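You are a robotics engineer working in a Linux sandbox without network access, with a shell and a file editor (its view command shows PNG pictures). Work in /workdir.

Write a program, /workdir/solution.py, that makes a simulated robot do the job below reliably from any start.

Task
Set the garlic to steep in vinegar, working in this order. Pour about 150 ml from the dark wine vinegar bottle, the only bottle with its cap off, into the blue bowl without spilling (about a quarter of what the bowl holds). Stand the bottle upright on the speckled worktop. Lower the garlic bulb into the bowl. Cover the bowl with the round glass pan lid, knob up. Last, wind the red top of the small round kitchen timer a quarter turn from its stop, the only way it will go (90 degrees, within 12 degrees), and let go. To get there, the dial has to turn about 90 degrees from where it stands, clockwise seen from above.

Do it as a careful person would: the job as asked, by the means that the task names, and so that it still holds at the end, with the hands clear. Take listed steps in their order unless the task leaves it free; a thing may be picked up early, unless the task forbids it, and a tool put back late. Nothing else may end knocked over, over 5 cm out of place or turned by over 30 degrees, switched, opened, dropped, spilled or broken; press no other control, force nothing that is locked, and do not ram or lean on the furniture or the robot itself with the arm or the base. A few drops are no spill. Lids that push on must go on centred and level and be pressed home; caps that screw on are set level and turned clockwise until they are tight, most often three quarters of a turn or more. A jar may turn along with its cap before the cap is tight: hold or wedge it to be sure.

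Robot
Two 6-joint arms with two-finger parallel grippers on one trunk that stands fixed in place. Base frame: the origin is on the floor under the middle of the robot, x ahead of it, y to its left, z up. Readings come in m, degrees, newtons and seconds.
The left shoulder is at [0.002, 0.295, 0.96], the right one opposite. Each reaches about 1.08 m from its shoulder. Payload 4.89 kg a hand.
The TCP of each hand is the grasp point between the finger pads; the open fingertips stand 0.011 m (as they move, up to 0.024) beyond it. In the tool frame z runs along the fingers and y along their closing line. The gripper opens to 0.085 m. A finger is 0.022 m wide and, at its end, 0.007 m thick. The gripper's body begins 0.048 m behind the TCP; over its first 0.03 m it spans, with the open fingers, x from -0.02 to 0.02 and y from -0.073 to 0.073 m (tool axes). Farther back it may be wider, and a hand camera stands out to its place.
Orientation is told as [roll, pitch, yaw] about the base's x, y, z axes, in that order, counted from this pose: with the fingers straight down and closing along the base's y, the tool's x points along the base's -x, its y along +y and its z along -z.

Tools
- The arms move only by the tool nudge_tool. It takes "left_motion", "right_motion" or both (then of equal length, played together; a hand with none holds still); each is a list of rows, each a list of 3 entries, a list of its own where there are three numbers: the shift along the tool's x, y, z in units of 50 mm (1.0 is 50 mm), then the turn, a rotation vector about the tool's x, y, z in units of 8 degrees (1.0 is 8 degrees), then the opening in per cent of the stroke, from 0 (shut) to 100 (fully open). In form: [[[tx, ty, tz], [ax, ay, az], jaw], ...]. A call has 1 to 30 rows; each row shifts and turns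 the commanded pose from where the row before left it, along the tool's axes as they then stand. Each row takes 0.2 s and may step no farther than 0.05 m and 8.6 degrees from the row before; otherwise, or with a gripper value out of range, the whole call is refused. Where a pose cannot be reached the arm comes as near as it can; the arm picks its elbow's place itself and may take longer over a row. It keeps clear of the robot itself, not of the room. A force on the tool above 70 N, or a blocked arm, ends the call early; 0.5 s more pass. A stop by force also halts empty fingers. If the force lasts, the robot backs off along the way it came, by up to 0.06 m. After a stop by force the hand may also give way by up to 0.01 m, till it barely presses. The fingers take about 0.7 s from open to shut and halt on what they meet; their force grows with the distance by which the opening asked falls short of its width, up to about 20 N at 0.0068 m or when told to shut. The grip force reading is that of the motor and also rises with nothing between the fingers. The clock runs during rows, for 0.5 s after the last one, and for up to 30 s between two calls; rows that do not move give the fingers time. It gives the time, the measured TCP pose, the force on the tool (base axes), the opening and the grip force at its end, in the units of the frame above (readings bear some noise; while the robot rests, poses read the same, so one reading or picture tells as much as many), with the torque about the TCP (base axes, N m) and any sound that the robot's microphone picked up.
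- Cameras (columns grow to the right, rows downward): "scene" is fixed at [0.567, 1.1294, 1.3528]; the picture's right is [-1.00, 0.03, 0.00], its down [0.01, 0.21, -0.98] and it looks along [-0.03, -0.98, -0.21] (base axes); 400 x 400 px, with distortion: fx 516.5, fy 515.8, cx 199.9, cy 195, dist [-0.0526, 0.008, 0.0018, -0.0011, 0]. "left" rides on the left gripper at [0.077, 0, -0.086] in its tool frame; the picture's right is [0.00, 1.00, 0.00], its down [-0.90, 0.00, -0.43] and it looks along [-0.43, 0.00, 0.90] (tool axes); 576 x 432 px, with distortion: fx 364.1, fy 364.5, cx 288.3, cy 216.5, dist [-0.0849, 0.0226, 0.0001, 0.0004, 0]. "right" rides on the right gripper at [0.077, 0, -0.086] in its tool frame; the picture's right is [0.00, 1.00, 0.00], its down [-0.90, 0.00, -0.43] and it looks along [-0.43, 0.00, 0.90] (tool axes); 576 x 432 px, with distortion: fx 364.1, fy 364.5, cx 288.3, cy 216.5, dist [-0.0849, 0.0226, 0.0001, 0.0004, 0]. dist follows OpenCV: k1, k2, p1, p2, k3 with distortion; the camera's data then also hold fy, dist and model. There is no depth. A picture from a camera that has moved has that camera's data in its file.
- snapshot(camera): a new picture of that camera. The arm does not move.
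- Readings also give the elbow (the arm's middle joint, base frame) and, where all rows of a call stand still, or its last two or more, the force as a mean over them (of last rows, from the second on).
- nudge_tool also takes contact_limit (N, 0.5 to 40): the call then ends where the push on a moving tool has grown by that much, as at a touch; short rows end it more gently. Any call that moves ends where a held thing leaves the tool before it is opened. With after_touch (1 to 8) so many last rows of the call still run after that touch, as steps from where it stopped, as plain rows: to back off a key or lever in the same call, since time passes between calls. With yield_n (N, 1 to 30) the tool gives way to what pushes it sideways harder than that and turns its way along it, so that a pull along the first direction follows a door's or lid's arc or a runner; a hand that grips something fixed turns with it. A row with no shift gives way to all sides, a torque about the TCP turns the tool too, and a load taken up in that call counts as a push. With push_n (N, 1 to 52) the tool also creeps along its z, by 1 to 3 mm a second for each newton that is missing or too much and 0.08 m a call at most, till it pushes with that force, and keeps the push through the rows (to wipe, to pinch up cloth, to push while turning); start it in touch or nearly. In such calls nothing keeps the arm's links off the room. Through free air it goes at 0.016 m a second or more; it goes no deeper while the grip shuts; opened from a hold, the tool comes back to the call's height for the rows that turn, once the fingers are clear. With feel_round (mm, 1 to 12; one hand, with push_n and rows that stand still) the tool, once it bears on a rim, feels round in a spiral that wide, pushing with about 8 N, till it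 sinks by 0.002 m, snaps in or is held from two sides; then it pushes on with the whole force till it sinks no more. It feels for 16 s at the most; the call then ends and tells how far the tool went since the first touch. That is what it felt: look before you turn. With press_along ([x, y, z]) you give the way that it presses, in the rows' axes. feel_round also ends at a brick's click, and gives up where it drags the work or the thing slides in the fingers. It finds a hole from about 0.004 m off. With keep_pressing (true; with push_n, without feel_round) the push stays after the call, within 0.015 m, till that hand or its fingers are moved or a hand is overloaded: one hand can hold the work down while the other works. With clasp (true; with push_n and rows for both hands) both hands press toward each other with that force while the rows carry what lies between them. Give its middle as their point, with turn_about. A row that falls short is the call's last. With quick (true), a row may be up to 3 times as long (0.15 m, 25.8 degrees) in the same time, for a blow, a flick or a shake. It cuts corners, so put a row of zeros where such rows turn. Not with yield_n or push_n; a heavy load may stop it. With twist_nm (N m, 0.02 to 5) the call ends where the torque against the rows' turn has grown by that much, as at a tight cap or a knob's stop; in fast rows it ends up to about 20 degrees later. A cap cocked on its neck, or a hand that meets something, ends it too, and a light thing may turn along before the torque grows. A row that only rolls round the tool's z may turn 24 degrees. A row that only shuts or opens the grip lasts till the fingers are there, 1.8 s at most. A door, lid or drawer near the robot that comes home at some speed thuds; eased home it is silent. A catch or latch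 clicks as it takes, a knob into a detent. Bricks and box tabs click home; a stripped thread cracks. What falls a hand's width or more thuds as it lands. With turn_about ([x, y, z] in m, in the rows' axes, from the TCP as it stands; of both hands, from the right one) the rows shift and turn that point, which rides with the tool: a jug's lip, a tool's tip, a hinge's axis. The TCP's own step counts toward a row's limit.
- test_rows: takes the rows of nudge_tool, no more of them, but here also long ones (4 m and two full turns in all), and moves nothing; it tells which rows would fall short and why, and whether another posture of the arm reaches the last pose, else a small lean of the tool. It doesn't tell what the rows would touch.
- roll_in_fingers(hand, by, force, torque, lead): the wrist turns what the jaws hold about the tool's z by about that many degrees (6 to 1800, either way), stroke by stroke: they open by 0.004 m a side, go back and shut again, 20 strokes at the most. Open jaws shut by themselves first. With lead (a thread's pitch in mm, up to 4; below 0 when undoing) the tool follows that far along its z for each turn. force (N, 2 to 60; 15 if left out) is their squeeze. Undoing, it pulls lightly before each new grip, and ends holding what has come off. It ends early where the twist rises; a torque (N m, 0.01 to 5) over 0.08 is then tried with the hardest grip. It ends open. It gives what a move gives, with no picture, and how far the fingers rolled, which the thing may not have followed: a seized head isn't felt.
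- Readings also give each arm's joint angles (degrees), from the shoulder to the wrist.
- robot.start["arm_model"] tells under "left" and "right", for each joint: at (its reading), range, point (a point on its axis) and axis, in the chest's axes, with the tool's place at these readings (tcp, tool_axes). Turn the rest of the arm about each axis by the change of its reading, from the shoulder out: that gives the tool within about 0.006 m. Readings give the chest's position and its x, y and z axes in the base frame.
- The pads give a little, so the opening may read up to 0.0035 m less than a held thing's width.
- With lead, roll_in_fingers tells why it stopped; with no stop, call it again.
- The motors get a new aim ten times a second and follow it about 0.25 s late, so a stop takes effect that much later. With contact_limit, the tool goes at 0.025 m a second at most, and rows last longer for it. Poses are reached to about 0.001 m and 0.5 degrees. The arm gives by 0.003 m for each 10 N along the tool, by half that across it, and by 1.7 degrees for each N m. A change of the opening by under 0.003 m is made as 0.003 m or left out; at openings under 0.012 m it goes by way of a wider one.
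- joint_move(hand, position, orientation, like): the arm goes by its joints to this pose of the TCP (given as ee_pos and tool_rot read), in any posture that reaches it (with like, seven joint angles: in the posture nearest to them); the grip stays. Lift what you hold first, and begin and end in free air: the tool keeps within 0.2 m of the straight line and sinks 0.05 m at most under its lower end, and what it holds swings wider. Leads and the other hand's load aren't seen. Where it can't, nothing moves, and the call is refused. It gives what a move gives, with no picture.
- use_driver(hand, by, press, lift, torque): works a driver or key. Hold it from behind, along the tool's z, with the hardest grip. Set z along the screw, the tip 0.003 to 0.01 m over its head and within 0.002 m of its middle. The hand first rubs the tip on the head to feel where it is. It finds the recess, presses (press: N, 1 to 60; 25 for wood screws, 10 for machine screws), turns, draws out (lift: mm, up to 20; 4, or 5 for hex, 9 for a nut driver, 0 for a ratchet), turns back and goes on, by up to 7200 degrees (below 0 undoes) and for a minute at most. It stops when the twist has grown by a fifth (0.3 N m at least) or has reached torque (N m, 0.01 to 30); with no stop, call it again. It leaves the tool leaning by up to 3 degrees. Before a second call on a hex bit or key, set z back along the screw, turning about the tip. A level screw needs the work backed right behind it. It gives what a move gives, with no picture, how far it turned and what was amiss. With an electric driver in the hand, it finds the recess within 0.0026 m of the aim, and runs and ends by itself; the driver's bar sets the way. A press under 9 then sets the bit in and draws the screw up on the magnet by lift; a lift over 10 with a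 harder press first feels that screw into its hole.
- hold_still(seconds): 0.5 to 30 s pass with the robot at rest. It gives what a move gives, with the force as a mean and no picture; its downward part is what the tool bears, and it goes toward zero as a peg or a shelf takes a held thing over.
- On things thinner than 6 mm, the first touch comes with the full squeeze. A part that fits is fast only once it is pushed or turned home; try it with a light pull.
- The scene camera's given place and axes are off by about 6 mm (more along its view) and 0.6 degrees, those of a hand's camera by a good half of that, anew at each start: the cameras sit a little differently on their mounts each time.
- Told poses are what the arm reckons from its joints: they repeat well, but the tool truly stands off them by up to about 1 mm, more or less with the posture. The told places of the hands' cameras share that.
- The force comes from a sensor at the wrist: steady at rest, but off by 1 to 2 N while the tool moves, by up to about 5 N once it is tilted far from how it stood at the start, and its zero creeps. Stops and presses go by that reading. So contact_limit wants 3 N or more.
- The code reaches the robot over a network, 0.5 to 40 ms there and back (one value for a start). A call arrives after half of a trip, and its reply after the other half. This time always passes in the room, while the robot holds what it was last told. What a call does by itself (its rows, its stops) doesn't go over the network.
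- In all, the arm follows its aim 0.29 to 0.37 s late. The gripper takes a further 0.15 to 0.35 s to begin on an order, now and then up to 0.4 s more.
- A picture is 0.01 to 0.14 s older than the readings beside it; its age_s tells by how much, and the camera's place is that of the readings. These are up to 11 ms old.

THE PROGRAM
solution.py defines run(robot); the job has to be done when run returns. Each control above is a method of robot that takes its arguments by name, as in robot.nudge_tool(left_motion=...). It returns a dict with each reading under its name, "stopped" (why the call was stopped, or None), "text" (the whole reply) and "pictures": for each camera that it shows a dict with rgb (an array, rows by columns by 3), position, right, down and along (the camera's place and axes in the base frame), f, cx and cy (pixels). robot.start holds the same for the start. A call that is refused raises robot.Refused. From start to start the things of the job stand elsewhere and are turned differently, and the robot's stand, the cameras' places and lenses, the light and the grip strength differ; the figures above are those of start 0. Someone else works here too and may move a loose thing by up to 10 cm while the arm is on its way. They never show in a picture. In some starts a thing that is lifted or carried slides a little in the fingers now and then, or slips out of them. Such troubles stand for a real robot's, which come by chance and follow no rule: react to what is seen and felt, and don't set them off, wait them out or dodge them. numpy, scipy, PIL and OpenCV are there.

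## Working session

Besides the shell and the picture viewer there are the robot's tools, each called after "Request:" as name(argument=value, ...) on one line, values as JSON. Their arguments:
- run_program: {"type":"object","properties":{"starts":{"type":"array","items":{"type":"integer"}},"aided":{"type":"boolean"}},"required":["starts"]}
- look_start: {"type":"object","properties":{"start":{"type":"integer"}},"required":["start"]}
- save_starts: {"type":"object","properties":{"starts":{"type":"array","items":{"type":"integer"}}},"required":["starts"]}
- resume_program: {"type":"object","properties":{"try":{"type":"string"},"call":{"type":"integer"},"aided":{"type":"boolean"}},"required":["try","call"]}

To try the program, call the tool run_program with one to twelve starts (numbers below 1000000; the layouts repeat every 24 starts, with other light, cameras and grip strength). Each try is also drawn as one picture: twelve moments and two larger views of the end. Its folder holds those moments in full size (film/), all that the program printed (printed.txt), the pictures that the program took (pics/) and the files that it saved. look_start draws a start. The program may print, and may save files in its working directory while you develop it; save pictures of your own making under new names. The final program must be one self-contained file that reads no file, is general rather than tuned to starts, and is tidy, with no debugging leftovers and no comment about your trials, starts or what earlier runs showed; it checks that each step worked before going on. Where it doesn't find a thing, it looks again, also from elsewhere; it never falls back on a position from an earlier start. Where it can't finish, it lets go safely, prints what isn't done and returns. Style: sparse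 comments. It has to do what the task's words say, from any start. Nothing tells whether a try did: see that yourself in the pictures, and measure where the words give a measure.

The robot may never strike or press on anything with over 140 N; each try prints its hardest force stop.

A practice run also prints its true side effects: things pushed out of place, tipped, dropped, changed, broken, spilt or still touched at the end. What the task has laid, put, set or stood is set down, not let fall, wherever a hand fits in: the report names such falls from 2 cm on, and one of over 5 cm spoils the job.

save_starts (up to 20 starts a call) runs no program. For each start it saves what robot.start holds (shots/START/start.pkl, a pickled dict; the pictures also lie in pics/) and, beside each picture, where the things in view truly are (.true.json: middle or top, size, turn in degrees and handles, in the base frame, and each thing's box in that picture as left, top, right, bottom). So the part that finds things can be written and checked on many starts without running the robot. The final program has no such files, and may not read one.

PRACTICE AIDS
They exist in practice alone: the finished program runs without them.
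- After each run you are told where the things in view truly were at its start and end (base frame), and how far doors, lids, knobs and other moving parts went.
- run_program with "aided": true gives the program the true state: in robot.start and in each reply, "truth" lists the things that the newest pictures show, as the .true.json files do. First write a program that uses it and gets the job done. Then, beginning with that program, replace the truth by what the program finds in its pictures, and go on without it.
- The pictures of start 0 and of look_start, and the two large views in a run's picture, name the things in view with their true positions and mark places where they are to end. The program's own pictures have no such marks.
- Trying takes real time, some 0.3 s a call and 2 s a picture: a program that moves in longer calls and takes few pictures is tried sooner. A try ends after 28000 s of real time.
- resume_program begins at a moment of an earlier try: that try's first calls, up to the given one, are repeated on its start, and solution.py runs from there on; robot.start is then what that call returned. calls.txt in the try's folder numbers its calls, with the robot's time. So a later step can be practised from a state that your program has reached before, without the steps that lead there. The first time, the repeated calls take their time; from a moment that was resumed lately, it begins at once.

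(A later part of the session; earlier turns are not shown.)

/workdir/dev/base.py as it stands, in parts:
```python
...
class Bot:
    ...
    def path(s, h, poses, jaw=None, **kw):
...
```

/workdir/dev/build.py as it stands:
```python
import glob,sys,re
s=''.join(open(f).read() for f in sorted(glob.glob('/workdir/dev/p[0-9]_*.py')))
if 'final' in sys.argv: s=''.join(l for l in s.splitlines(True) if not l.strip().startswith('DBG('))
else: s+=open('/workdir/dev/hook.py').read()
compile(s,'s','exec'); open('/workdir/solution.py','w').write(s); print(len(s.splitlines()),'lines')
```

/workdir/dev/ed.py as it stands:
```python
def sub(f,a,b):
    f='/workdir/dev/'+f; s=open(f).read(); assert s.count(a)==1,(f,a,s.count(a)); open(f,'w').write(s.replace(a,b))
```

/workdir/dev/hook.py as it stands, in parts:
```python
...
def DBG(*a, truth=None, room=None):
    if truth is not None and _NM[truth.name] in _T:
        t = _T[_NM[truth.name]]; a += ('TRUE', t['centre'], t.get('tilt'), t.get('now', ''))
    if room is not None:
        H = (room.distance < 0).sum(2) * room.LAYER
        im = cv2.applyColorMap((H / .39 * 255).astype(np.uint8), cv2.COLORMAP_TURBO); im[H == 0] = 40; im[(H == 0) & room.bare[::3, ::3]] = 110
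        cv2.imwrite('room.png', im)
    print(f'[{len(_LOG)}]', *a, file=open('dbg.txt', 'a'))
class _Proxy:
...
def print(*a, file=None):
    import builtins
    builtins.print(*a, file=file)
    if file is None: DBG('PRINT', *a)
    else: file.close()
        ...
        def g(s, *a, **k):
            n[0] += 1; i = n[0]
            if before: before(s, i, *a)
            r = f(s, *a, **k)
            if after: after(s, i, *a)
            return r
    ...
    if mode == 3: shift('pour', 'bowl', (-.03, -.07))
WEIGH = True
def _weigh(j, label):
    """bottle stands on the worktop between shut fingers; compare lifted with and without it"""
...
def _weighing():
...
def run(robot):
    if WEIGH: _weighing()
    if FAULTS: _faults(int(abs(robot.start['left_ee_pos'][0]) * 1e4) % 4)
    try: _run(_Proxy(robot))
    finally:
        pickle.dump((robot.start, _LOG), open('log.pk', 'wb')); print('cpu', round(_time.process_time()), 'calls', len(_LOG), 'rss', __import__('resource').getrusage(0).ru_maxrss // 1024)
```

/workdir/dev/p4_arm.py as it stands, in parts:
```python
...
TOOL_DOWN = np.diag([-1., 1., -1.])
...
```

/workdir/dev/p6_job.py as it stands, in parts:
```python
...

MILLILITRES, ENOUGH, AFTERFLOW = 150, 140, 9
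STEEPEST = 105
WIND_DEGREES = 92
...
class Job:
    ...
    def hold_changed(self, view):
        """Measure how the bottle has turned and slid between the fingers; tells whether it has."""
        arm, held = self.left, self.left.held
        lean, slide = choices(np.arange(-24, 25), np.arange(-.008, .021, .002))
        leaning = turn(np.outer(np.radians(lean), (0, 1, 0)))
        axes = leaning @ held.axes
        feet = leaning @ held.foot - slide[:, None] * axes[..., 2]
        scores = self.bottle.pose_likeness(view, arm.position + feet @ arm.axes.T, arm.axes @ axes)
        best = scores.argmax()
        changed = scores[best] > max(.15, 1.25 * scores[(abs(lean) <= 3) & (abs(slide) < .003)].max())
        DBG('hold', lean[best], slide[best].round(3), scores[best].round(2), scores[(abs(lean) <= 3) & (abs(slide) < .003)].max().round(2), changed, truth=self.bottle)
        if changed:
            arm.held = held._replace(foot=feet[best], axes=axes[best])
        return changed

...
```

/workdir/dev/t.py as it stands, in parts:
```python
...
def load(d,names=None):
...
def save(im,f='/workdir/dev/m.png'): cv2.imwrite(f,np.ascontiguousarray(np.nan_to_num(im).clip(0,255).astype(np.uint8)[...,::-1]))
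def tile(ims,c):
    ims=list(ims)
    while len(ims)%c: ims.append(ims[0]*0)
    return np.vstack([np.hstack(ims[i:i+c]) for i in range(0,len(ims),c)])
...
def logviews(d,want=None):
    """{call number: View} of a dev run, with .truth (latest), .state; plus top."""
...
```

Request:
run_program(starts=[110,112,114,117], aided=true)

```text
start 110: the program ran to its end; ended at 311 s after 218 calls; force stops 0; side effects: none; picture: runs/016_start110/film.png
truly, at the start (base frame, m): wine vinegar bottle middle [0.804, 0.06, 1.071], turned -159.0 degrees; cereal bowl middle [0.56, -0.19, 0.979], turned -90.0 degrees; corner worktop top [0.68, -0.29, 0.945], turned -90.0 degrees; garlic bulb middle [0.698, 0.047, 0.973], turned -156.0 degrees; saucepan lid middle [0.49, -0.004, 0.974], turned -175.0 degrees; dial middle [0.426, -0.331, 0.993], turned to 0.0 degrees (shut 0.0, open 355.0); front large ring knob middle [0.39, 0.49, 0.872], turned to 0.0 degrees (shut 0.0, open 150.0); kitchen timer middle [0.426, -0.331, 0.962], turned -27.0 degrees; mixer lid middle [0.72, -0.42, 1.26], turned -90.0 degrees; slotted spatula middle [0.848, 0.878, 0.998], turned -108.0 degrees; front small ring knob middle [0.39, 0.375, 0.872], turned to 0.0 degrees (shut 0.0, open 150.0)
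truly, at the end (base frame, m): wine vinegar bottle middle [0.788, 0.047, 1.071], turned -150.0 degrees; cereal bowl middle [0.56, -0.19, 0.979], turned -90.0 degrees; garlic bulb middle [0.698, 0.047, 0.973], turned -156.0 degrees; saucepan lid middle [0.49, -0.004, 0.974], turned -175.0 degrees; dial middle [0.426, -0.331, 0.993], turned to 0.0 degrees (shut 0.0, open 355.0); mixer lid middle [0.72, -0.42, 1.26], turned -90.0 degrees; mixer jug middle [0.667, -0.42, 1.129], turned -90.0 degrees; kitchen timer middle [0.426, -0.331, 0.962], turned -27.0 degrees; mixer dial middle [0.529, -0.48, 0.989], turned to 0.0 degrees (shut 0.0, open 90.0); jug mixer plug middle [0.47, -0.678, 1.1], turned 180.0 degrees; cider vinegar bottle cap middle [0.876, 0.065, 1.166], turned -99.0 degrees; walnut oil bottle cap middle [0.822, -0.04, 1.195], turned -134.0 degrees; jug mixer cord middle [0.523, -0.634, 0.972]; jug mixer middle [0.694, -0.42, 1.101], turned -90.0 degrees; back small ring knob middle [0.39, 0.26, 0.872], turned to 0.0 degrees (shut 0.0, open 150.0); back large ring knob middle [0.39, 0.145, 0.872], turned to 0.0 degrees (shut 0.0, open 150.0)
truly, parts that move: dial turns from 0 (shut) to 355 (open) degrees: 0 at the start, 0 to 0 on the way, 0 at the end; front large ring knob turns from 0 (shut) to 150 (open) degrees: 0 at the start, 0 to 0 on the way, 0 at the end; front small ring knob turns from 0 (shut) to 150 (open) degrees: 0 at the start, 0 to 0 on the way, 0 at the end; back small ring knob turns from 0 (shut) to 150 (open) degrees: 0 at the start, 0 to 0 on the way, 0 at the end; back large ring knob turns from 0 (shut) to 150 (open) degrees: 0 at the start, 0 to 0 on the way, 0 at the end; mixer dial turns from 0 (shut) to 90 (open) degrees: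 0 at the start, 0 to 0 on the way, 0 at the end
WEIGHT before [10.62 10.74 10.46 10.57] 10.598
WEIGHT after [9.31 9.06 8.9  8.91] 9.048
Done: about 159 ml poured, timer wound by 0 degrees
cpu 48 calls 218 rss 294

start 112: the program ran to its end; ended at 320 s after 216 calls; force stops 0; side effects: none; picture: runs/016_start112/film.png
truly, at the start (base frame, m): wine vinegar bottle middle [0.87, 0.114, 1.071], turned -97.0 degrees; cereal bowl middle [0.685, -0.143, 0.979], turned -88.0 degrees; corner worktop top [0.78, -0.24, 0.945], turned -90.0 degrees; garlic bulb middle [0.739, 0.002, 0.973], turned -176.0 degrees; saucepan lid middle [0.6, 0.04, 0.974], turned -90.0 degrees; dial middle [0.558, -0.378, 0.993], turned to 0.0 degrees (shut 0.0, open 355.0); kitchen timer middle [0.558, -0.378, 0.962], turned -66.0 degrees; mixer dial middle [0.629, -0.43, 0.989], turned to 0.0 degrees (shut 0.0, open 90.0); mixer lid middle [0.82, -0.37, 1.26], turned -90.0 degrees; mixer jug middle [0.767, -0.37, 1.129], turned -90.0 degrees; jug mixer plug middle [0.57, -0.628, 1.1], turned 180.0 degrees; front large ring knob middle [0.49, 0.54, 0.872], turned to 0.0 degrees (shut 0.0, open 150.0)
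truly, at the end (base frame, m): wine vinegar bottle middle [0.844, 0.108, 1.071], turned -87.0 degrees; cereal bowl middle [0.685, -0.143, 0.979], turned -88.0 degrees; corner worktop top [0.78, -0.24, 0.945], turned -90.0 degrees; garlic bulb middle [0.739, 0.002, 0.973], turned -176.0 degrees; saucepan lid middle [0.6, 0.04, 0.974], turned -90.0 degrees; dial middle [0.558, -0.378, 0.993], turned to 0.0 degrees (shut 0.0, open 355.0); jug mixer plug middle [0.57, -0.628, 1.1], turned 180.0 degrees; kitchen timer middle [0.558, -0.378, 0.962], turned -66.0 degrees; mixer dial middle [0.629, -0.43, 0.989], turned to 0.0 degrees (shut 0.0, open 90.0); mixer lid middle [0.82, -0.37, 1.26], turned -90.0 degrees; mixer jug middle [0.767, -0.37, 1.129], turned -90.0 degrees; jug mixer cord middle [0.623, -0.584, 0.972]; walnut oil bottle cap middle [0.922, 0.01, 1.195], turned -134.0 degrees
truly, parts that move: dial turns from 0 (shut) to 355 (open) degrees: 0 at the start, 0 to 0 on the way, 0 at the end; mixer dial turns from 0 (shut) to 90 (open) degrees: 0 at the start, 0 to 0 on the way, 0 at the end; front large ring knob turns from 0 (shut) to 150 (open) degrees: 0 at the start, 0 to 0 on the way, 0 at the end; back small ring knob turns from 0 (shut) to 150 (open) degrees: 0 at the start, 0 to 0 on the way, 0 at the end; back large ring knob turns from 0 (shut) to 150 (open) degrees: 0 at the start, 0 to 0 on the way, 0 at the end; front small ring knob turns from 0 (shut) to 150 (open) degrees: 0 at the start, 0 to 0 on the way, 0 at the end
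WEIGHT before [11.14 10.6  10.62 11.02] 10.846
WEIGHT after [9.55 9.7  8.94 8.82] 9.253
Done: about 160 ml poured, timer wound by 0 degrees
cpu 47 calls 216 rss 289

start 114: the program ran to its end; ended at 367 s after 235 calls; force stops 0; side effects: none; picture: runs/016_start114/film.png
truly, at the start (base frame, m): wine vinegar bottle middle [0.762, 0.116, 1.071], turned -81.0 degrees; cereal bowl middle [0.471, -0.146, 0.979], turned 0.0 degrees; garlic bulb middle [0.63, -0.118, 0.973], turned -162.0 degrees; saucepan lid middle [0.503, 0.068, 0.974], turned -172.0 degrees; dial middle [0.463, -0.426, 0.993], turned to 0.0 degrees (shut 0.0, open 355.0); mixer lid middle [0.72, -0.37, 1.26], turned -90.0 degrees; mixer jug middle [0.668, -0.37, 1.129], turned -90.0 degrees; mixer dial middle [0.529, -0.43, 0.989], turned to 0.0 degrees (shut 0.0, open 90.0); jug mixer plug middle [0.47, -0.628, 1.1], turned -180.0 degrees; kitchen timer middle [0.463, -0.426, 0.962], turned 147.0 degrees; jug mixer middle [0.694, -0.37, 1.101], turned -90.0 degrees; jug mixer cord middle [0.523, -0.584, 0.972]
truly, at the end (base frame, m): wine vinegar bottle middle [0.734, 0.108, 1.071], turned -56.0 degrees; cereal bowl middle [0.471, -0.146, 0.979], turned 0.0 degrees; garlic bulb middle [0.63, -0.118, 0.973], turned -162.0 degrees; saucepan lid middle [0.503, 0.068, 0.974], turned -172.0 degrees; dial middle [0.463, -0.426, 0.993], turned to 0.0 degrees (shut 0.0, open 355.0); jug mixer plug middle [0.47, -0.628, 1.1], turned -180.0 degrees; mixer lid middle [0.72, -0.37, 1.26], turned -90.0 degrees; mixer jug middle [0.668, -0.37, 1.129], turned -90.0 degrees; mixer dial middle [0.529, -0.43, 0.989], turned to 0.0 degrees (shut 0.0, open 90.0); kitchen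 timer middle [0.463, -0.426, 0.962], turned 147.0 degrees; cider vinegar bottle cap middle [0.876, 0.115, 1.166], turned -99.0 degrees; walnut oil bottle cap middle [0.822, 0.01, 1.195], turned -134.0 degrees; jug mixer cord middle [0.523, -0.584, 0.972]; bicarbonate lid middle [0.728, -0.05, 1.061], turned -162.0 degrees; jug mixer middle [0.694, -0.37, 1.101], turned -90.0 degrees; cider vinegar bottle middle [0.876, 0.115, 1.059], turned -99.0 degrees
truly, parts that move: dial turns from 0 (shut) to 355 (open) degrees: 0 at the start, 0 to 0 on the way, 0 at the end; mixer dial turns from 0 (shut) to 90 (open) degrees: 0 at the start, 0 to 0 on the way, 0 at the end; back small ring knob turns from 0 (shut) to 150 (open) degrees: 0 at the start, 0 to 0 on the way, 0 at the end
WEIGHT before [11.08 10.96 10.72 10.93] 10.921
WEIGHT after [9.22 9.11 9.72 9.32] 9.342
Done: about 154 ml poured, timer wound by 0 degrees
cpu 64 calls 235 rss 322

start 117: the program ran to its end; ended at 308 s after 216 calls; force stops 0; side effects: none; picture: runs/016_start117/film.png
truly, at the start (base frame, m): wine vinegar bottle middle [0.854, 0.11, 1.071], turned -159.0 degrees; cereal bowl middle [0.561, -0.134, 0.979], turned 94.0 degrees; corner worktop top [0.73, -0.24, 0.945], turned -90.0 degrees; garlic bulb middle [0.812, 0.025, 0.973], turned -90.0 degrees; saucepan lid middle [0.567, 0.071, 0.974], turned 167.0 degrees; dial middle [0.513, -0.362, 0.993], turned to 0.0 degrees (shut 0.0, open 355.0); front large ring knob middle [0.44, 0.54, 0.872], turned to 0.0 degrees (shut 0.0, open 150.0); front small ring knob middle [0.44, 0.425, 0.872], turned to 0.0 degrees (shut 0.0, open 150.0)
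truly, at the end (base frame, m): wine vinegar bottle middle [0.712, -0.132, 1.071], turned -176.0 degrees; cereal bowl middle [0.561, -0.134, 0.979], turned 94.0 degrees; corner worktop top [0.73, -0.24, 0.945], turned -90.0 degrees; garlic bulb middle [0.812, 0.025, 0.973], turned -90.0 degrees; saucepan lid middle [0.567, 0.071, 0.974], turned 167.0 degrees; dial middle [0.513, -0.362, 0.993], turned to 0.0 degrees (shut 0.0, open 355.0); jug mixer plug middle [0.52, -0.628, 1.1], turned -180.0 degrees; kitchen timer middle [0.513, -0.362, 0.962], turned -65.0 degrees; mixer dial middle [0.579, -0.43, 0.989], turned to 0.0 degrees (shut 0.0, open 90.0); mixer lid middle [0.77, -0.37, 1.26], turned -90.0 degrees; mixer jug middle [0.718, -0.37, 1.129], turned -90.0 degrees; walnut oil bottle cap middle [0.872, 0.01, 1.195], turned -134.0 degrees; jug mixer cord middle [0.573, -0.584, 0.972]; cider vinegar bottle cap middle [0.926, 0.115, 1.166], turned -99.0 degrees; bicarbonate lid middle [0.778, -0.05, 1.061], turned -162.0 degrees
truly, parts that move: dial turns from 0 (shut) to 355 (open) degrees: 0 at the start, 0 to 0 on the way, 0 at the end; front large ring knob turns from 0 (shut) to 150 (open) degrees: 0 at the start, 0 to 0 on the way, 0 at the end; front small ring knob turns from 0 (shut) to 150 (open) degrees: 0 at the start, 0 to 0 on the way, 0 at the end; back small ring knob turns from 0 (shut) to 150 (open) degrees: 0 at the start, 0 to 0 on the way, 0 at the end; back large ring knob turns from 0 (shut) to 150 (open) degrees: 0 at the start, 0 to 0 on the way, 0 at the end; mixer dial turns from 0 (shut) to 90 (open) degrees: 0 at the start, 0 to 0 on the way, 0 at the end
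WEIGHT before [10.2  10.68 10.28 10.6 ] 10.438
WEIGHT after [9.09 8.99 9.37 9.25] 9.174
Done: about 151 ml poured, timer wound by 0 degrees
cpu 48 calls 216 rss 306
```

```bash
cd /workdir/runs; for d in 016_*; do echo $d $(grep "  tilt" $d/dbg.txt | awk '$5>2{printf "%d ",$5}') "|" $(grep "] poured" $d/dbg.txt | cut -d']' -f2); done; grep -E "survey|hold|set down|spot" 016_start114/dbg.txt | cut -c1-150 | head -40
```

```text
016_start110 5 16 25 39 49 52 51 58 65 82 94 98 104 109 113 121 125 127 131 133 134 143 | poured 158.9 tilt 82.8
016_start112 5 18 30 41 43 52 60 63 74 83 91 99 109 114 121 123 127 129 129 137 143 | poured 160.4 tilt 82.8
016_start114 11 20 31 33 42 52 59 64 71 79 87 97 105 117 117 117 119 123 131 139 | poured 154.2 tilt 81.0
016_start117 4 17 27 37 43 45 56 60 68 82 91 94 99 105 110 115 126 130 134 136 139 | poured 151.1 tilt 82.2
[29] survey bottle 0.66 [0.7611 0.1161 0.9442] TRUE [0.762, 0.116, 1.071] 0 
[29] survey bowl 0.72 [ 0.4711 -0.1473  0.9442] TRUE [0.471, -0.146, 0.979] 0 
[29] survey garlic 0.41 [ 0.6311 -0.1185  0.9442] TRUE [0.63, -0.118, 0.973] 0 
[29] survey lid 0.85 [0.5027 0.0678 0.9442] TRUE [0.503, 0.068, 0.974] 0 
[29] survey timer 0.87 [ 0.4631 -0.4265  0.9442] TRUE [0.463, -0.426, 0.993] None 0.0
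[31] spot bowl 1 0.65 [ 0.4711 -0.1467  0.9442] moved 0.6 home 0.63 TRUE [0.471, -0.146, 0.979] 0 
[33] spot bottle 1 0.7 [0.7611 0.1157 0.9442] moved 0.4 home 0.7 TRUE [0.762, 0.116, 1.071] 0 
[35] spot bottle 1 0.66 [0.7607 0.1161 0.9442] moved 0.4 home 0.66 TRUE [0.762, 0.116, 1.071] 0 
[37] spot bottle 1 0.63 [0.7609 0.1155 0.9442] moved 0.6 home 0.61 TRUE [0.762, 0.116, 1.071] 0 
[89] spot bowl 1 0.62 [ 0.4711 -0.1468  0.9442] moved 0.0 home 0.64 TRUE [0.471, -0.146, 0.979] 0 
[89] hold 5 0.018 0.14 0.01 False TRUE [0.578, -0.047, 1.119] 2 
[159] spot bowl 1 0.44 [ 0.4714 -0.1471  0.9442] moved 0.5 home 0.47 TRUE [0.471, -0.146, 0.979] 0 
[159] hold 5 0.014 0.32 0.08 True TRUE [0.579, -0.047, 1.119] 2 
[162] spot bowl 1 0.56 [ 0.4712 -0.1464  0.9442] moved 0.7 home 0.58 TRUE [0.471, -0.146, 0.979] 0 
[162] hold 0 0.002 0.5 0.5 False TRUE [0.551, -0.023, 1.132] 4 
[165] set down bottle True above 0.0092 F [-1.5  3.7 -7.1]
[169] spot bowl 1 0.49 [ 0.4712 -0.1469  0.9442] moved 0.6 home 0.51 TRUE [0.471, -0.146, 0.979] 0 
[169] hold 0 -0.008 0.42 0.33 True TRUE [0.551, -0.023, 1.141] 4 
[172] spot bowl 1 0.51 [ 0.4713 -0.1469  0.9442] moved 0.5 home 0.49 TRUE [0.471, -0.146, 0.979] 0 
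[172] hold 0 0.0 0.55 0.55 False TRUE [0.55, -0.023, 1.133] 4 
[175] set down bottle True above 0.0078 F [-2.1  3.6 -5.4]
[179] spot bowl 1 0.54 [ 0.4711 -0.147   0.9442] moved 0.1 home 0.58 TRUE [0.471, -0.146, 0.979] 0 
[179] hold 1 -0.006 0.47 0.37 True TRUE [0.55, -0.024, 1.141] 4 
[182] spot bowl 1 0.55 [ 0.4711 -0.1468  0.9442] moved 0.1 home 0.57 TRUE [0.471, -0.146, 0.979] 0 
[182] hold -1 -0.002 0.55 0.55 False TRUE [0.551, -0.023, 1.135] 4 
[185] set down bottle True above 0.0064 F [-2.1  3.7 -6. ]
[234] spot bottle 1 0.66 [0.7333 0.1077 0.9442] moved 2.5 home 0.66 TRUE [0.734, 0.108, 1.071] 0 
```

```bash
cd /workdir/dev; python3 - <<'EOF'
from t import *
start,log=pickle.load(open('../runs/016_start114/log.pk','rb')); st=dict(start); last=None
for i,(n,k,o) in enumerate(log,1):
    if n!='snapshot': st.update(o)
    T={t['name']:t for t in o.get('truth') or []}; b=T.get('wine vinegar bottle')
    if b and n!='snapshot' and 37<i<186 and st['left_opening']<.083:
        ax=Rotation.from_euler('xyz',st['left_tool_rot'],degrees=True).as_matrix()@TOOL_DOWN
        r=1e3*ax.T@(np.array(b['centre'])-st['left_ee_pos'])
        if last is None or np.linalg.norm(r-last)>2: print(i,n,r.round(1),b['tilt'],st['left_opening']); last=r
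EOF
grep -E "pour plan|watch" ../runs/016_start114/dbg.txt | head -4
```

```text
39 nudge_tool [29.5 -0.3 -7.9] 0 0.0767
87 nudge_tool [11.7 -0.1  4.1] 2 0.077
143 nudge_tool [10.  -1.3  4.1] 82 0.0767
156 nudge_tool [11.7  0.3  3.9] 2 0.0767
[29] watch 56 0.09 0.3 0.0698 [  4. -18.  93.  82.  81. -52.]
[86] pour plan -45.0 -0.02 0.0 gap 0.0175 [[ 24.  13.  90.  -9. -70.  -8.]
[87] watch 56 0.09 0.3 0.0701 [  4. -18.  93.  82.  81. -51.]
[156] pour plan -45.0 -0.02 0.0 gap 0.0175 [[ 24.  13.  90.  -9. -70.  -8.]
```

```bash
cd /workdir/dev && cat > /tmp/e.py <<'EOF'
import sys; sys.path.insert(0,'/workdir/dev')
from ed import sub
sub('p6_job.py', "MILLILITRES, ENOUGH, AFTERFLOW = 150, 140, 9\n", "MILLILITRES, AFTERFLOW = 150, 12\nENOUGH = MILLILITRES - AFTERFLOW\n")
sub('p6_job.py', "changed = scores[best] > max(.15, 1.25", "changed = scores[best] > max(.1, 1.25")
sub('hook.py', "WEIGH = True\n", '''WEIGH = False
SLOW = True
def _slow(mode):
    global AFTERFLOW
    DBG('slow mode', mode); rng = np.random.default_rng(mode); g = Job.gauge
    def gauge(j):
        r = g(j)
        if mode >= 1: _time.sleep(rng.choice([.4, .5, .6, 2.5]))
        return r
    Job.gauge = gauge
    if mode == 0: AFTERFLOW = 45
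    for n in ('add_garlic', 'cover_bowl', 'wind_timer'): setattr(Job, n, lambda j: None)
''')
sub('hook.py', "    if WEIGH: _weighing()\n", "    if WEIGH: _weighing()\n    if SLOW: _slow(int(abs(robot.start['left_ee_pos'][0]) * 1e4) % 4)\n")
EOF
python3 /tmp/e.py; cd ..; python3 dev/build.py
```

```text
1527 lines
```

Request:
run_program(starts=[28,31,33,35], aided=true)

```text
start 28: the program ran to its end; ended at 222 s after 126 calls; force stops 0; side effects: none; picture: runs/017_start28/film.png
truly, at the start (base frame, m): wine vinegar bottle middle [0.804, 0.11, 1.071], turned -159.0 degrees; cereal bowl middle [0.56, -0.14, 0.979], turned -90.0 degrees; corner worktop top [0.68, -0.24, 0.945], turned -90.0 degrees; garlic bulb middle [0.709, 0.118, 0.973], turned 5.0 degrees; saucepan lid middle [0.545, 0.063, 0.974], turned 69.0 degrees; dial middle [0.451, -0.305, 0.993], turned to 0.0 degrees (shut 0.0, open 355.0); mixer lid middle [0.72, -0.37, 1.26], turned -90.0 degrees; mixer jug middle [0.667, -0.37, 1.129], turned -90.0 degrees; kitchen timer middle [0.451, -0.305, 0.962], turned -49.0 degrees; mixer dial middle [0.529, -0.43, 0.989], turned to 0.0 degrees (shut 0.0, open 90.0); jug mixer middle [0.694, -0.37, 1.101], turned -90.0 degrees; bicarbonate lid middle [0.728, -0.05, 1.061], turned -162.0 degrees; wine vinegar bottle cap middle [0.72, -0.18, 0.954], turned -90.0 degrees; soy sauce bottle cap middle [0.835, -0.185, 1.112], turned -161.0 degrees; olive oil bottle cap middle [0.846, -0.095, 1.218], turned -98.0 degrees; bicarbonate tub middle [0.728, -0.05, 1.004], turned -162.0 degrees
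truly, at the end (base frame, m): wine vinegar bottle middle [0.784, 0.083, 1.071], turned -169.0 degrees; cereal bowl middle [0.56, -0.14, 0.979], turned -90.0 degrees; corner worktop top [0.68, -0.24, 0.945], turned -90.0 degrees; garlic bulb middle [0.709, 0.118, 0.973], turned 5.0 degrees; saucepan lid middle [0.545, 0.063, 0.974], turned 69.0 degrees; dial middle [0.451, -0.305, 0.993], turned to 0.0 degrees (shut 0.0, open 355.0); jug mixer plug middle [0.47, -0.628, 1.1], turned 180.0 degrees; mixer lid middle [0.72, -0.37, 1.26], turned -90.0 degrees; mixer jug middle [0.667, -0.37, 1.129], turned -90.0 degrees; mixer dial middle [0.529, -0.43, 0.989], turned to 0.0 degrees (shut 0.0, open 90.0); kitchen timer middle [0.451, -0.305, 0.962], turned -49.0 degrees; cider vinegar bottle cap middle [0.876, 0.115, 1.166], turned -99.0 degrees; walnut oil bottle cap middle [0.822, 0.01, 1.195], turned -134.0 degrees; jug mixer cord middle [0.523, -0.584, 0.972]; bicarbonate lid middle [0.728, -0.05, 1.061], turned -162.0 degrees; jug mixer middle [0.694, -0.37, 1.101], turned -90.0 degrees
truly, parts that move: dial turns from 0 (shut) to 355 (open) degrees: 0 at the start, 0 to 0 on the way, 0 at the end; mixer dial turns from 0 (shut) to 90 (open) degrees: 0 at the start, 0 to 0 on the way, 0 at the end; back small ring knob turns from 0 (shut) to 150 (open) degrees: 0 at the start, 0 to 0 on the way, 0 at the end; back large ring knob turns from 0 (shut) to 150 (open) degrees: 0 at the start, 0 to 0 on the way, 0 at the end; front small ring knob turns from 0 (shut) to 150 (open) degrees: 0 at the start, 0 to 0 on the way, 0 at the end
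Done: about 153 ml poured, timer wound by 0 degrees
cpu 63 calls 126 rss 287

start 31: the program ran to its end; ended at 327 s after 142 calls; force stops 0; side effects: wine vinegar tipped; spilled 410 ml or g; bicarbonate was pushed out of place; something was spilt; picture: runs/017_start31/film.png
truly, at the start (base frame, m): wine vinegar bottle middle [0.804, 0.11, 1.071], turned -159.0 degrees; cereal bowl middle [0.516, -0.149, 0.979], turned -96.0 degrees; corner worktop top [0.68, -0.24, 0.945], turned -90.0 degrees; garlic bulb middle [0.659, 0.062, 0.973], turned -10.0 degrees; saucepan lid middle [0.5, 0.04, 0.974], turned -90.0 degrees; dial middle [0.439, -0.333, 0.993], turned to 0.0 degrees (shut 0.0, open 355.0); kitchen timer middle [0.439, -0.333, 0.962], turned 54.0 degrees; mixer lid middle [0.72, -0.37, 1.26], turned -90.0 degrees; front large ring knob middle [0.39, 0.54, 0.872], turned to 0.0 degrees (shut 0.0, open 150.0); mixer jug middle [0.667, -0.37, 1.129], turned -90.0 degrees
truly, at the end (base frame, m): wine vinegar bottle middle [0.752, -0.002, 0.984], turned -168.0 degrees; cereal bowl middle [0.516, -0.149, 0.979], turned -96.0 degrees; corner worktop top [0.68, -0.24, 0.945], turned -90.0 degrees; garlic bulb middle [0.656, 0.061, 0.973], turned -7.0 degrees; saucepan lid middle [0.5, 0.04, 0.974], turned -90.0 degrees; dial middle [0.439, -0.333, 0.993], turned to 0.0 degrees (shut 0.0, open 355.0); jug mixer plug middle [0.47, -0.628, 1.1], turned 180.0 degrees; mixer lid middle [0.72, -0.37, 1.26], turned -90.0 degrees; mixer jug middle [0.667, -0.37, 1.129], turned -90.0 degrees; mixer dial middle [0.529, -0.43, 0.989], turned to 0.0 degrees (shut 0.0, open 90.0); kitchen timer middle [0.439, -0.333, 0.962],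 turned 54.0 degrees; cider vinegar bottle cap middle [0.876, 0.115, 1.166], turned -99.0 degrees; walnut oil bottle cap middle [0.831, 0.003, 1.195], turned -126.0 degrees; jug mixer cord middle [0.523, -0.584, 0.972]; jug mixer middle [0.694, -0.37, 1.101], turned -90.0 degrees; cider vinegar bottle middle [0.876, 0.115, 1.059], turned -99.0 degrees
truly, parts that move: dial turns from 0 (shut) to 355 (open) degrees: 0 at the start, 0 to 0 on the way, 0 at the end; front large ring knob turns from 0 (shut) to 150 (open) degrees: 0 at the start, 0 to 0 on the way, 0 at the end; back small ring knob turns from 0 (shut) to 150 (open) degrees: 0 at the start, 0 to 0 on the way, 0 at the end; back large ring knob turns from 0 (shut) to 150 (open) degrees: 0 at the start, 0 to 0 on the way, 0 at the end; front small ring knob turns from 0 (shut) to 150 (open) degrees: 0 at the start, 0 to 0 on the way, 0 at the end; mixer dial turns from 0 (shut) to 90 (open) degrees: 0 at the start, 0 to 0 on the way, 0 at the end
   STOPPED stopped in row 7 (left hand): the held thing left the tool; the commanded pose is now the measured one
pour: the bottle slipped out
pour: the bottle cannot be found
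pour: the bottle cannot be found
pour: the bottle cannot be found
pour: the bottle cannot be found
pour: the bottle cannot be found
pour: the bottle cannot be found
Stopped: the bottle cannot be found. Not done: pour the vinegar, stand the bottle, lower the garlic into the bowl, cover the bowl, wind the timer, clear the hands
cpu 153 calls 142 rss 304

start 33: the program ran to its end; ended at 187 s after 106 calls; force stops 0; side effects: none; picture: runs/017_start33/film.png
truly, at the start (base frame, m): wine vinegar bottle middle [0.779, 0.115, 1.071], turned 95.0 degrees; cereal bowl middle [0.56, -0.14, 0.979], turned -90.0 degrees; corner worktop top [0.68, -0.24, 0.945], turned -90.0 degrees; garlic bulb middle [0.762, 0.025, 0.973], turned -90.0 degrees; saucepan lid middle [0.492, 0.062, 0.974], turned 76.0 degrees; dial middle [0.479, -0.396, 0.993], turned to 0.0 degrees (shut 0.0, open 355.0); mixer lid middle [0.72, -0.37, 1.26], turned -90.0 degrees; mixer jug middle [0.667, -0.37, 1.129], turned -90.0 degrees; kitchen timer middle [0.479, -0.396, 0.962], turned 179.0 degrees
truly, at the end (base frame, m): wine vinegar bottle middle [0.628, -0.012, 1.071], turned 106.0 degrees; cereal bowl middle [0.56, -0.14, 0.979], turned -90.0 degrees; garlic bulb middle [0.762, 0.025, 0.973], turned -90.0 degrees; saucepan lid middle [0.492, 0.062, 0.974], turned 76.0 degrees; dial middle [0.479, -0.396, 0.993], turned to 0.0 degrees (shut 0.0, open 355.0); jug mixer plug middle [0.47, -0.628, 1.1], turned 180.0 degrees; mixer lid middle [0.72, -0.37, 1.26], turned -90.0 degrees; mixer jug middle [0.667, -0.37, 1.129], turned -90.0 degrees; mixer dial middle [0.529, -0.43, 0.989], turned to 0.0 degrees (shut 0.0, open 90.0); kitchen timer middle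 [0.479, -0.396, 0.962], turned 179.0 degrees; cider vinegar bottle cap middle [0.876, 0.115, 1.166], turned -99.0 degrees; jug mixer cord middle [0.523, -0.584, 0.972]; bicarbonate lid middle [0.728, -0.05, 1.061], turned -162.0 degrees; jug mixer middle [0.694, -0.37, 1.101], turned -90.0 degrees; cider vinegar bottle middle [0.876, 0.115, 1.059], turned -99.0 degrees; back large ring knob middle [0.39, 0.195, 0.872], turned to 0.0 degrees (shut 0.0, open 150.0)
truly, parts that move: dial turns from 0 (shut) to 355 (open) degrees: 0 at the start, 0 to 0 on the way, 0 at the end; back small ring knob turns from 0 (shut) to 150 (open) degrees: 0 at the start, 0 to 0 on the way, 0 at the end; back large ring knob turns from 0 (shut) to 150 (open) degrees: 0 at the start, 0 to 0 on the way, 0 at the end; front small ring knob turns from 0 (shut) to 150 (open) degrees: 0 at the start, 0 to 0 on the way, 0 at the end; mixer dial turns from 0 (shut) to 90 (open) degrees: 0 at the start, 0 to 0 on the way, 0 at the end
Done: about 145 ml poured, timer wound by 0 degrees
cpu 60 calls 106 rss 294

start 35: the program ran to its end; ended at 202 s after 108 calls; force stops 0; side effects: none; picture: runs/017_start35/film.png
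truly, at the start (base frame, m): wine vinegar bottle middle [0.804, 0.11, 1.071], turned -159.0 degrees; cereal bowl middle [0.56, -0.14, 0.979], turned -90.0 degrees; corner worktop top [0.68, -0.24, 0.945], turned -90.0 degrees; garlic bulb middle [0.762, 0.025, 0.973], turned -90.0 degrees; saucepan lid middle [0.531, 0.068, 0.974], turned -160.0 degrees; dial middle [0.416, -0.419, 0.993], turned to 0.0 degrees (shut 0.0, open 355.0); front large ring knob middle [0.39, 0.54, 0.872], turned to 0.0 degrees (shut 0.0, open 150.0); mixer lid middle [0.72, -0.37, 1.26], turned -90.0 degrees; mixer jug middle [0.668, -0.37, 1.129], turned -90.0 degrees; kitchen timer middle [0.416, -0.419, 0.962], turned 111.0 degrees; front small ring knob middle [0.39, 0.425, 0.872], turned to 0.0 degrees (shut 0.0, open 150.0)
truly, at the end (base frame, m): wine vinegar bottle middle [0.64, -0.024, 1.071], turned -157.0 degrees; cereal bowl middle [0.56, -0.14, 0.979], turned -90.0 degrees; corner worktop top [0.68, -0.24, 0.945], turned -90.0 degrees; garlic bulb middle [0.762, 0.025, 0.973], turned -90.0 degrees; saucepan lid middle [0.531, 0.068, 0.974], turned -160.0 degrees; dial middle [0.416, -0.419, 0.993], turned to 0.0 degrees (shut 0.0, open 355.0); jug mixer plug middle [0.47, -0.628, 1.1], turned -180.0 degrees; mixer lid middle [0.72, -0.37, 1.26], turned -90.0 degrees; mixer jug middle [0.668, -0.37, 1.129], turned -90.0 degrees; mixer dial middle [0.529, -0.43, 0.989], turned to 0.0 degrees (shut 0.0, open 90.0); kitchen timer middle [0.416, -0.419, 0.962], turned 111.0 degrees; cider vinegar bottle cap middle [0.876, 0.115, 1.166], turned -99.0 degrees; walnut oil bottle cap middle [0.822, 0.01, 1.195], turned -134.0 degrees; jug mixer cord middle [0.523, -0.584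, 0.972]; bicarbonate lid middle [0.728, -0.05, 1.061], turned -162.0 degrees; jug mixer middle [0.694, -0.37, 1.101], turned -90.0 degrees
truly, parts that move: dial turns from 0 (shut) to 355 (open) degrees: 0 at the start, 0 to 0 on the way, 0 at the end; front large ring knob turns from 0 (shut) to 150 (open) degrees: 0 at the start, 0 to 0 on the way, 0 at the end; front small ring knob turns from 0 (shut) to 150 (open) degrees: 0 at the start, 0 to 0 on the way, 0 at the end; back small ring knob turns from 0 (shut) to 150 (open) degrees: 0 at the start, 0 to 0 on the way, 0 at the end; back large ring knob turns from 0 (shut) to 150 (open) degrees: 0 at the start, 0 to 0 on the way, 0 at the end; mixer dial turns from 0 (shut) to 90 (open) degrees: 0 at the start, 0 to 0 on the way, 0 at the end
Done: about 160 ml poured, timer wound by 0 degrees
cpu 64 calls 108 rss 294
```

```bash
cd /workdir/runs; for d in 017_*; do echo $d $(grep "slow mode" $d/dbg.txt) $(grep "  tilt" $d/dbg.txt | awk '$5>2{printf "%d ",$5}') "|" $(grep "] poured" $d/dbg.txt | cut -d']' -f2); done
```

```text
017_start28 [0] slow mode 0 7 18 27 39 47 54 63 70 77 84 95 102 | poured 118.5 tilt 81.8 poured 130.3 tilt 81.8 poured 134.7 tilt 81.8 poured 137.6 tilt 82.2 poured 152.7 tilt 82.6
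017_start31 [0] slow mode 0 |
017_start33 [0] slow mode 2 11 22 53 55 70 74 84 97 105 113 127 133 | poured 145.1 tilt 82.0
017_start35 [0] slow mode 1 7 29 44 52 63 73 88 94 110 122 126 131 140 | poured 160.4 tilt 82.4
```

```bash
cd /workdir/dev; sed -n 1,26p ../runs/017_start31/dbg.txt | cut -c1-170 | grep -v "^ " | tail -19; python3 - <<'EOF'
from t import *
start,log=pickle.load(open('../runs/017_start31/log.pk','rb')); st=dict(start)
for i,(n,k,o) in enumerate(log,1):
    if n!='snapshot': st.update(o)
    T={t['name']:t for t in o.get('truth') or []}; b=T.get('wine vinegar bottle')
    if 37<i<45 and n!='snapshot':
        print(i,n,st['time'],len(k.get('left_motion',[])),st['left_ee_pos'],st['left_opening'],st['left_finger_force'],st['left_contact_force'],st['left_moment'],b and (b['centre'],b['tilt']))
        if o.get('stopped'):
            print([l for l in o['text'].split('\n') if not l.startswith(('left_','right_','chest','time'))])
            print(np.array([r[0]+r[1] for r in k['left_motion']]).round(2)[:12])
EOF
```

```text
[29] room 0.9445890840743009 {'left': array([ 0.0016,  0.0011, -0.0001,  0.0021, -0.0015,  0.0036]), 'right': array([-0.0002,  0.002 ,  0.0011, -0.0051, -0.0009,  0.003 ]
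[29] watch 56 0.09 0.3 0.0333 [  3. -13.  89.  83.  80. -52.]
[29] route right 103 gap 0.0332 ends [0.0729 0.0333] len 0.2 zmax 1.289
[31] spot bowl 1 0.5 [ 0.5161 -0.15    0.9446] moved 0.8 home 0.49 TRUE [0.516, -0.149, 0.979] 0 
[31] route left 103 gap 0.0738 ends [0.1209 0.0738] len 0.25 zmax 1.239
[33] spot bottle 1 0.59 [0.8038 0.1107 0.9446] moved 1.3 home 0.59 TRUE [0.804, 0.11, 1.071] 0 
[35] spot bottle 1 0.56 [0.8032 0.1103 0.9446] moved 2.0 home 0.56 TRUE [0.804, 0.11, 1.071] 0 
[37] spot bottle 1 0.46 [0.8032 0.1107 0.9446] moved 1.8 home 0.46 TRUE [0.804, 0.11, 1.071] 0 
[37] grasp bottle gap 0.018 q [ 10.  31.  75.  -4. -81.  -3.] TRUE [0.804, 0.11, 1.071] 0 
[39]   opening 0.0776 F [-1.5  0.1 -0.3] off [-0.4206  0.216   0.9109]
[40]   lifted 0.0776 F [ -1.5   0.4 -10.8] M [-0.01 -0.06  0.07] TRUE [0.806, 0.112, 1.083] 0 
[40] pour plan -40.0 0.0 0.0 gap 0.0178 [[  24.   16.   84.  -11.  -75.   -6.]
[40] route left 102 gap 0.0024 ends [0.0024 0.0389] len 0.32 zmax 1.129
[41] PRINT    STOPPED stopped in row 7 (left hand): the held thing left the tool; the commanded pose is now the measured one
[41] PRINT pour: the bottle slipped out
[43] route left 103 gap 0.0423 ends [0.0811 0.0423] len 0.1 zmax 1.125
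[45] route left 103 gap 0.0337 ends [0.0422 0.0424] len 0.16 zmax 1.107
[47] spot bottle 2 0.24 [0.7538 0.1212 0.9446] moved 52.2 home 0.03 TRUE [0.751, 0.121, 1.076] 12 
[47] route left 103 gap 0.0429 ends [0.0429 0.1653] len 0.19 zmax 1.213
38 nudge_tool 91.8 13 [0.803, 0.1127, 1.0409] 0.0851 0.1 [-1.4, 0.1, -0.2] [-0.02, -0.13, 0.09] ([0.804, 0.11, 1.071], 0)
39 nudge_tool 93.8 1 [0.8027, 0.112, 1.0415] 0.0776 35.1 [-1.5, 0.1, -0.3] [0.02, -0.14, 0.12] ([0.805, 0.111, 1.071], 0)
40 nudge_tool 95.7 6 [0.803, 0.1126, 1.0525] 0.0776 34.7 [-1.5, 0.4, -10.8] [-0.01, -0.06, 0.07] ([0.806, 0.112, 1.083], 0)
41 nudge_tool 98.8 17 [0.7005, 0.1365, 1.0974] 0.0 25.9 [-1.4, 0.6, 0.8] [0.06, -0.01, 0.12] ([0.75, 0.113, 1.076], 15)
["left joints allow a turn about the tool's z of: [160.0, -180.0]", 'stopped in row 7 (left hand): the held thing left the tool; the commanded pose is now the measured one']
[[ 0.02 -0.02 -0.15 -0.08 -0.01  0.03]
 [ 0.03 -0.02 -0.31 -0.17 -0.01  0.06]
 [ 0.03 -0.01 -0.46 -0.25 -0.01  0.09]
 [ 0.01  0.03 -0.46 -0.24  0.    0.09]
 [-0.01  0.07 -0.46 -0.24  0.01  0.08]
 [-0.    0.16 -0.37 -0.22  0.02  0.08]
 [ 0.1   0.45  0.05 -0.13 -0.    0.05]
 [ 0.1   0.45  0.05 -0.13 -0.    0.05]
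 [ 0.09  0.45  0.04 -0.13 -0.    0.05]
 [ 0.09  0.45  0.03 -0.13 -0.    0.05]
 [ 0.09  0.45  0.02 -0.13  0.    0.05]
 [ 0.09  0.45  0.02 -0.13  0.    0.05]]
42 nudge_tool 100.7 1 [0.7011, 0.137, 1.0978] 0.0851 0.1 [-0.9, -0.1, -0.3] [0.01, -0.1, 0.1] ([0.751, 0.121, 1.076], 12)
43 nudge_tool 103.2 9 [0.6362, 0.1746, 1.1246] 0.0851 0.0 [-1.1, -0.2, -0.1] [0.02, -0.1, 0.13] ([0.751, 0.121, 1.076], 12)
44 nudge_tool 105.3 6 [0.71, 0.236, 1.1069] 0.0851 0.0 [-1.2, -0.1, 0.0] [0.0, -0.09, 0.14] ([0.751, 0.121, 1.076], 12)
```

View /workdir/runs/017_start31/film.png

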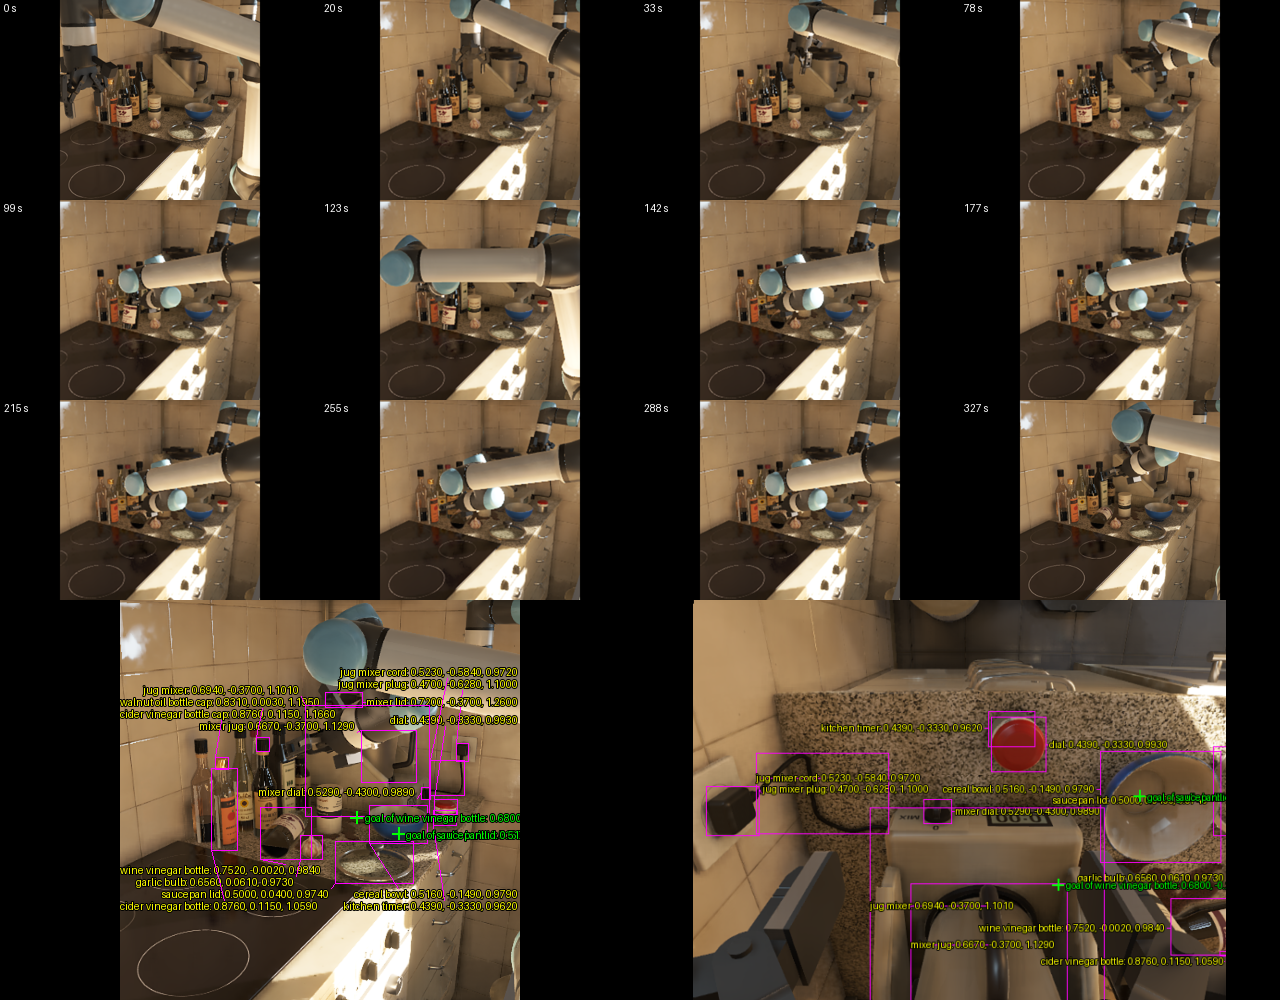

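```bash
cd /workdir/dev; python3 - <<'EOF'
from t import *
d='../runs/017_start31'
start,log=pickle.load(open(d+'/log.pk','rb')); st=dict(start)
for i,(n,k,o) in enumerate(log,1):
    if n!='snapshot': st.update(o)
    T={t['name']:t for t in o.get('truth') or []}; b=T.get('wine vinegar bottle')
    if 43<i<64 and n!='snapshot':
        print(i,st['time'],st['left_ee_pos'],st['left_tool_rot'],st['left_contact_force'],b and (b['centre'],b['tilt']))
V,top=logviews(d,range(43,52))
print(list(V))
save(tile([255*(v.rgb/255)**.7 for v in list(V.values())[:4]],2))
EOF
grep -E "spot" ../runs/017_start31/dbg.txt | sed -n 5,12p | cut -c1-130
```

```text
44 105.3 [0.71, 0.236, 1.1069] [-0.7, 70.5, 149.0] [-1.2, -0.1, 0.0] ([0.751, 0.121, 1.076], 12)
46 107.8 [0.6489, 0.0923, 1.1062] [-0.7, 70.5, 164.0] [-1.2, -0.1, 0.1] ([0.751, 0.121, 1.076], 12)
48 111.5 [0.5793, 0.2347, 1.2128] [-0.7, 70.5, 164.0] [-1.1, -0.2, 0.1] ([0.751, 0.121, 1.076], 12)
50 115.9 [0.5541, 0.0531, 1.2131] [-0.3, 70.3, 179.3] [-1.2, 0.4, -0.2] ([0.751, 0.121, 1.076], 12)
52 122.7 [0.6715, 0.3323, 1.2135] [-1.2, 70.3, 133.9] [-0.9, -0.6, 0.0] ([0.751, 0.121, 1.076], 12)
54 128.8 [0.7833, 0.2648, 1.1077] [-0.6, 70.5, 119.5] [-0.9, -0.1, 0.3] ([0.751, 0.121, 1.076], 12)
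56 135.0 [0.7833, 0.2651, 1.1077] [-0.6, 70.5, 119.5] [-0.9, 0.0, 0.2] ([0.751, 0.121, 1.076], 12)
58 138.0 [0.7061, 0.1489, 1.0781] [-0.5, 70.2, 159.1] [-1.2, 0.0, -0.1] ([0.734, -0.006, 0.984], 90)
60 140.0 [0.7055, 0.1475, 1.0779] [-0.5, 70.2, 159.1] [-1.4, -0.2, -0.1] ([0.752, -0.002, 0.984], 90)
61 142.3 [0.6908, 0.2187, 1.1079] [-0.5, 70.1, 159.1] [-1.3, -0.2, 0.2] ([0.752, -0.002, 0.984], 90)
63 144.8 [0.6559, 0.0648, 1.108] [-0.5, 69.8, 174.3] [-1.1, 0.3, -0.2] ([0.752, -0.002, 0.984], 90)
[45, 47, 49, 51]
[47] spot bottle 2 0.24 [0.7538 0.1212 0.9446] moved 52.2 home 0.03 TRUE [0.751, 0.121, 1.076] 12 
[49] spot bottle 3 0.21 [0.755  0.1357 0.9446] moved 55.6 home 0.07 TRUE [0.751, 0.121, 1.076] 12 
[51] spot bottle 4 0.19 [0.8268 0.0155 0.9446] moved 98.6 home 0.06 TRUE [0.751, 0.121, 1.076] 12 
[53] spot bottle 4 0.22 [0.7582 0.1164 0.9446] moved 47.1 home 0.07 TRUE [0.751, 0.121, 1.076] 12 
[55] spot bottle 4 0.25 [0.756  0.116  0.9446] moved 49.3 home 0.06 TRUE [0.751, 0.121, 1.076] 12 
[57] spot bowl 1 0.5 [ 0.5159 -0.15    0.9446] moved 0.0 home 0.51 TRUE [0.516, -0.149, 0.979] 0 
[59] spot bottle 1 0.22 [0.724  0.0222 0.9446] moved 120.8 home 0.03 TRUE [0.734, -0.006, 0.984] 90 
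[64] spot bottle 2 0.18 [ 0.8552 -0.0242  0.9446] moved 144.8 home 0.04 TRUE [0.752, -0.002, 0.984] 90 
```

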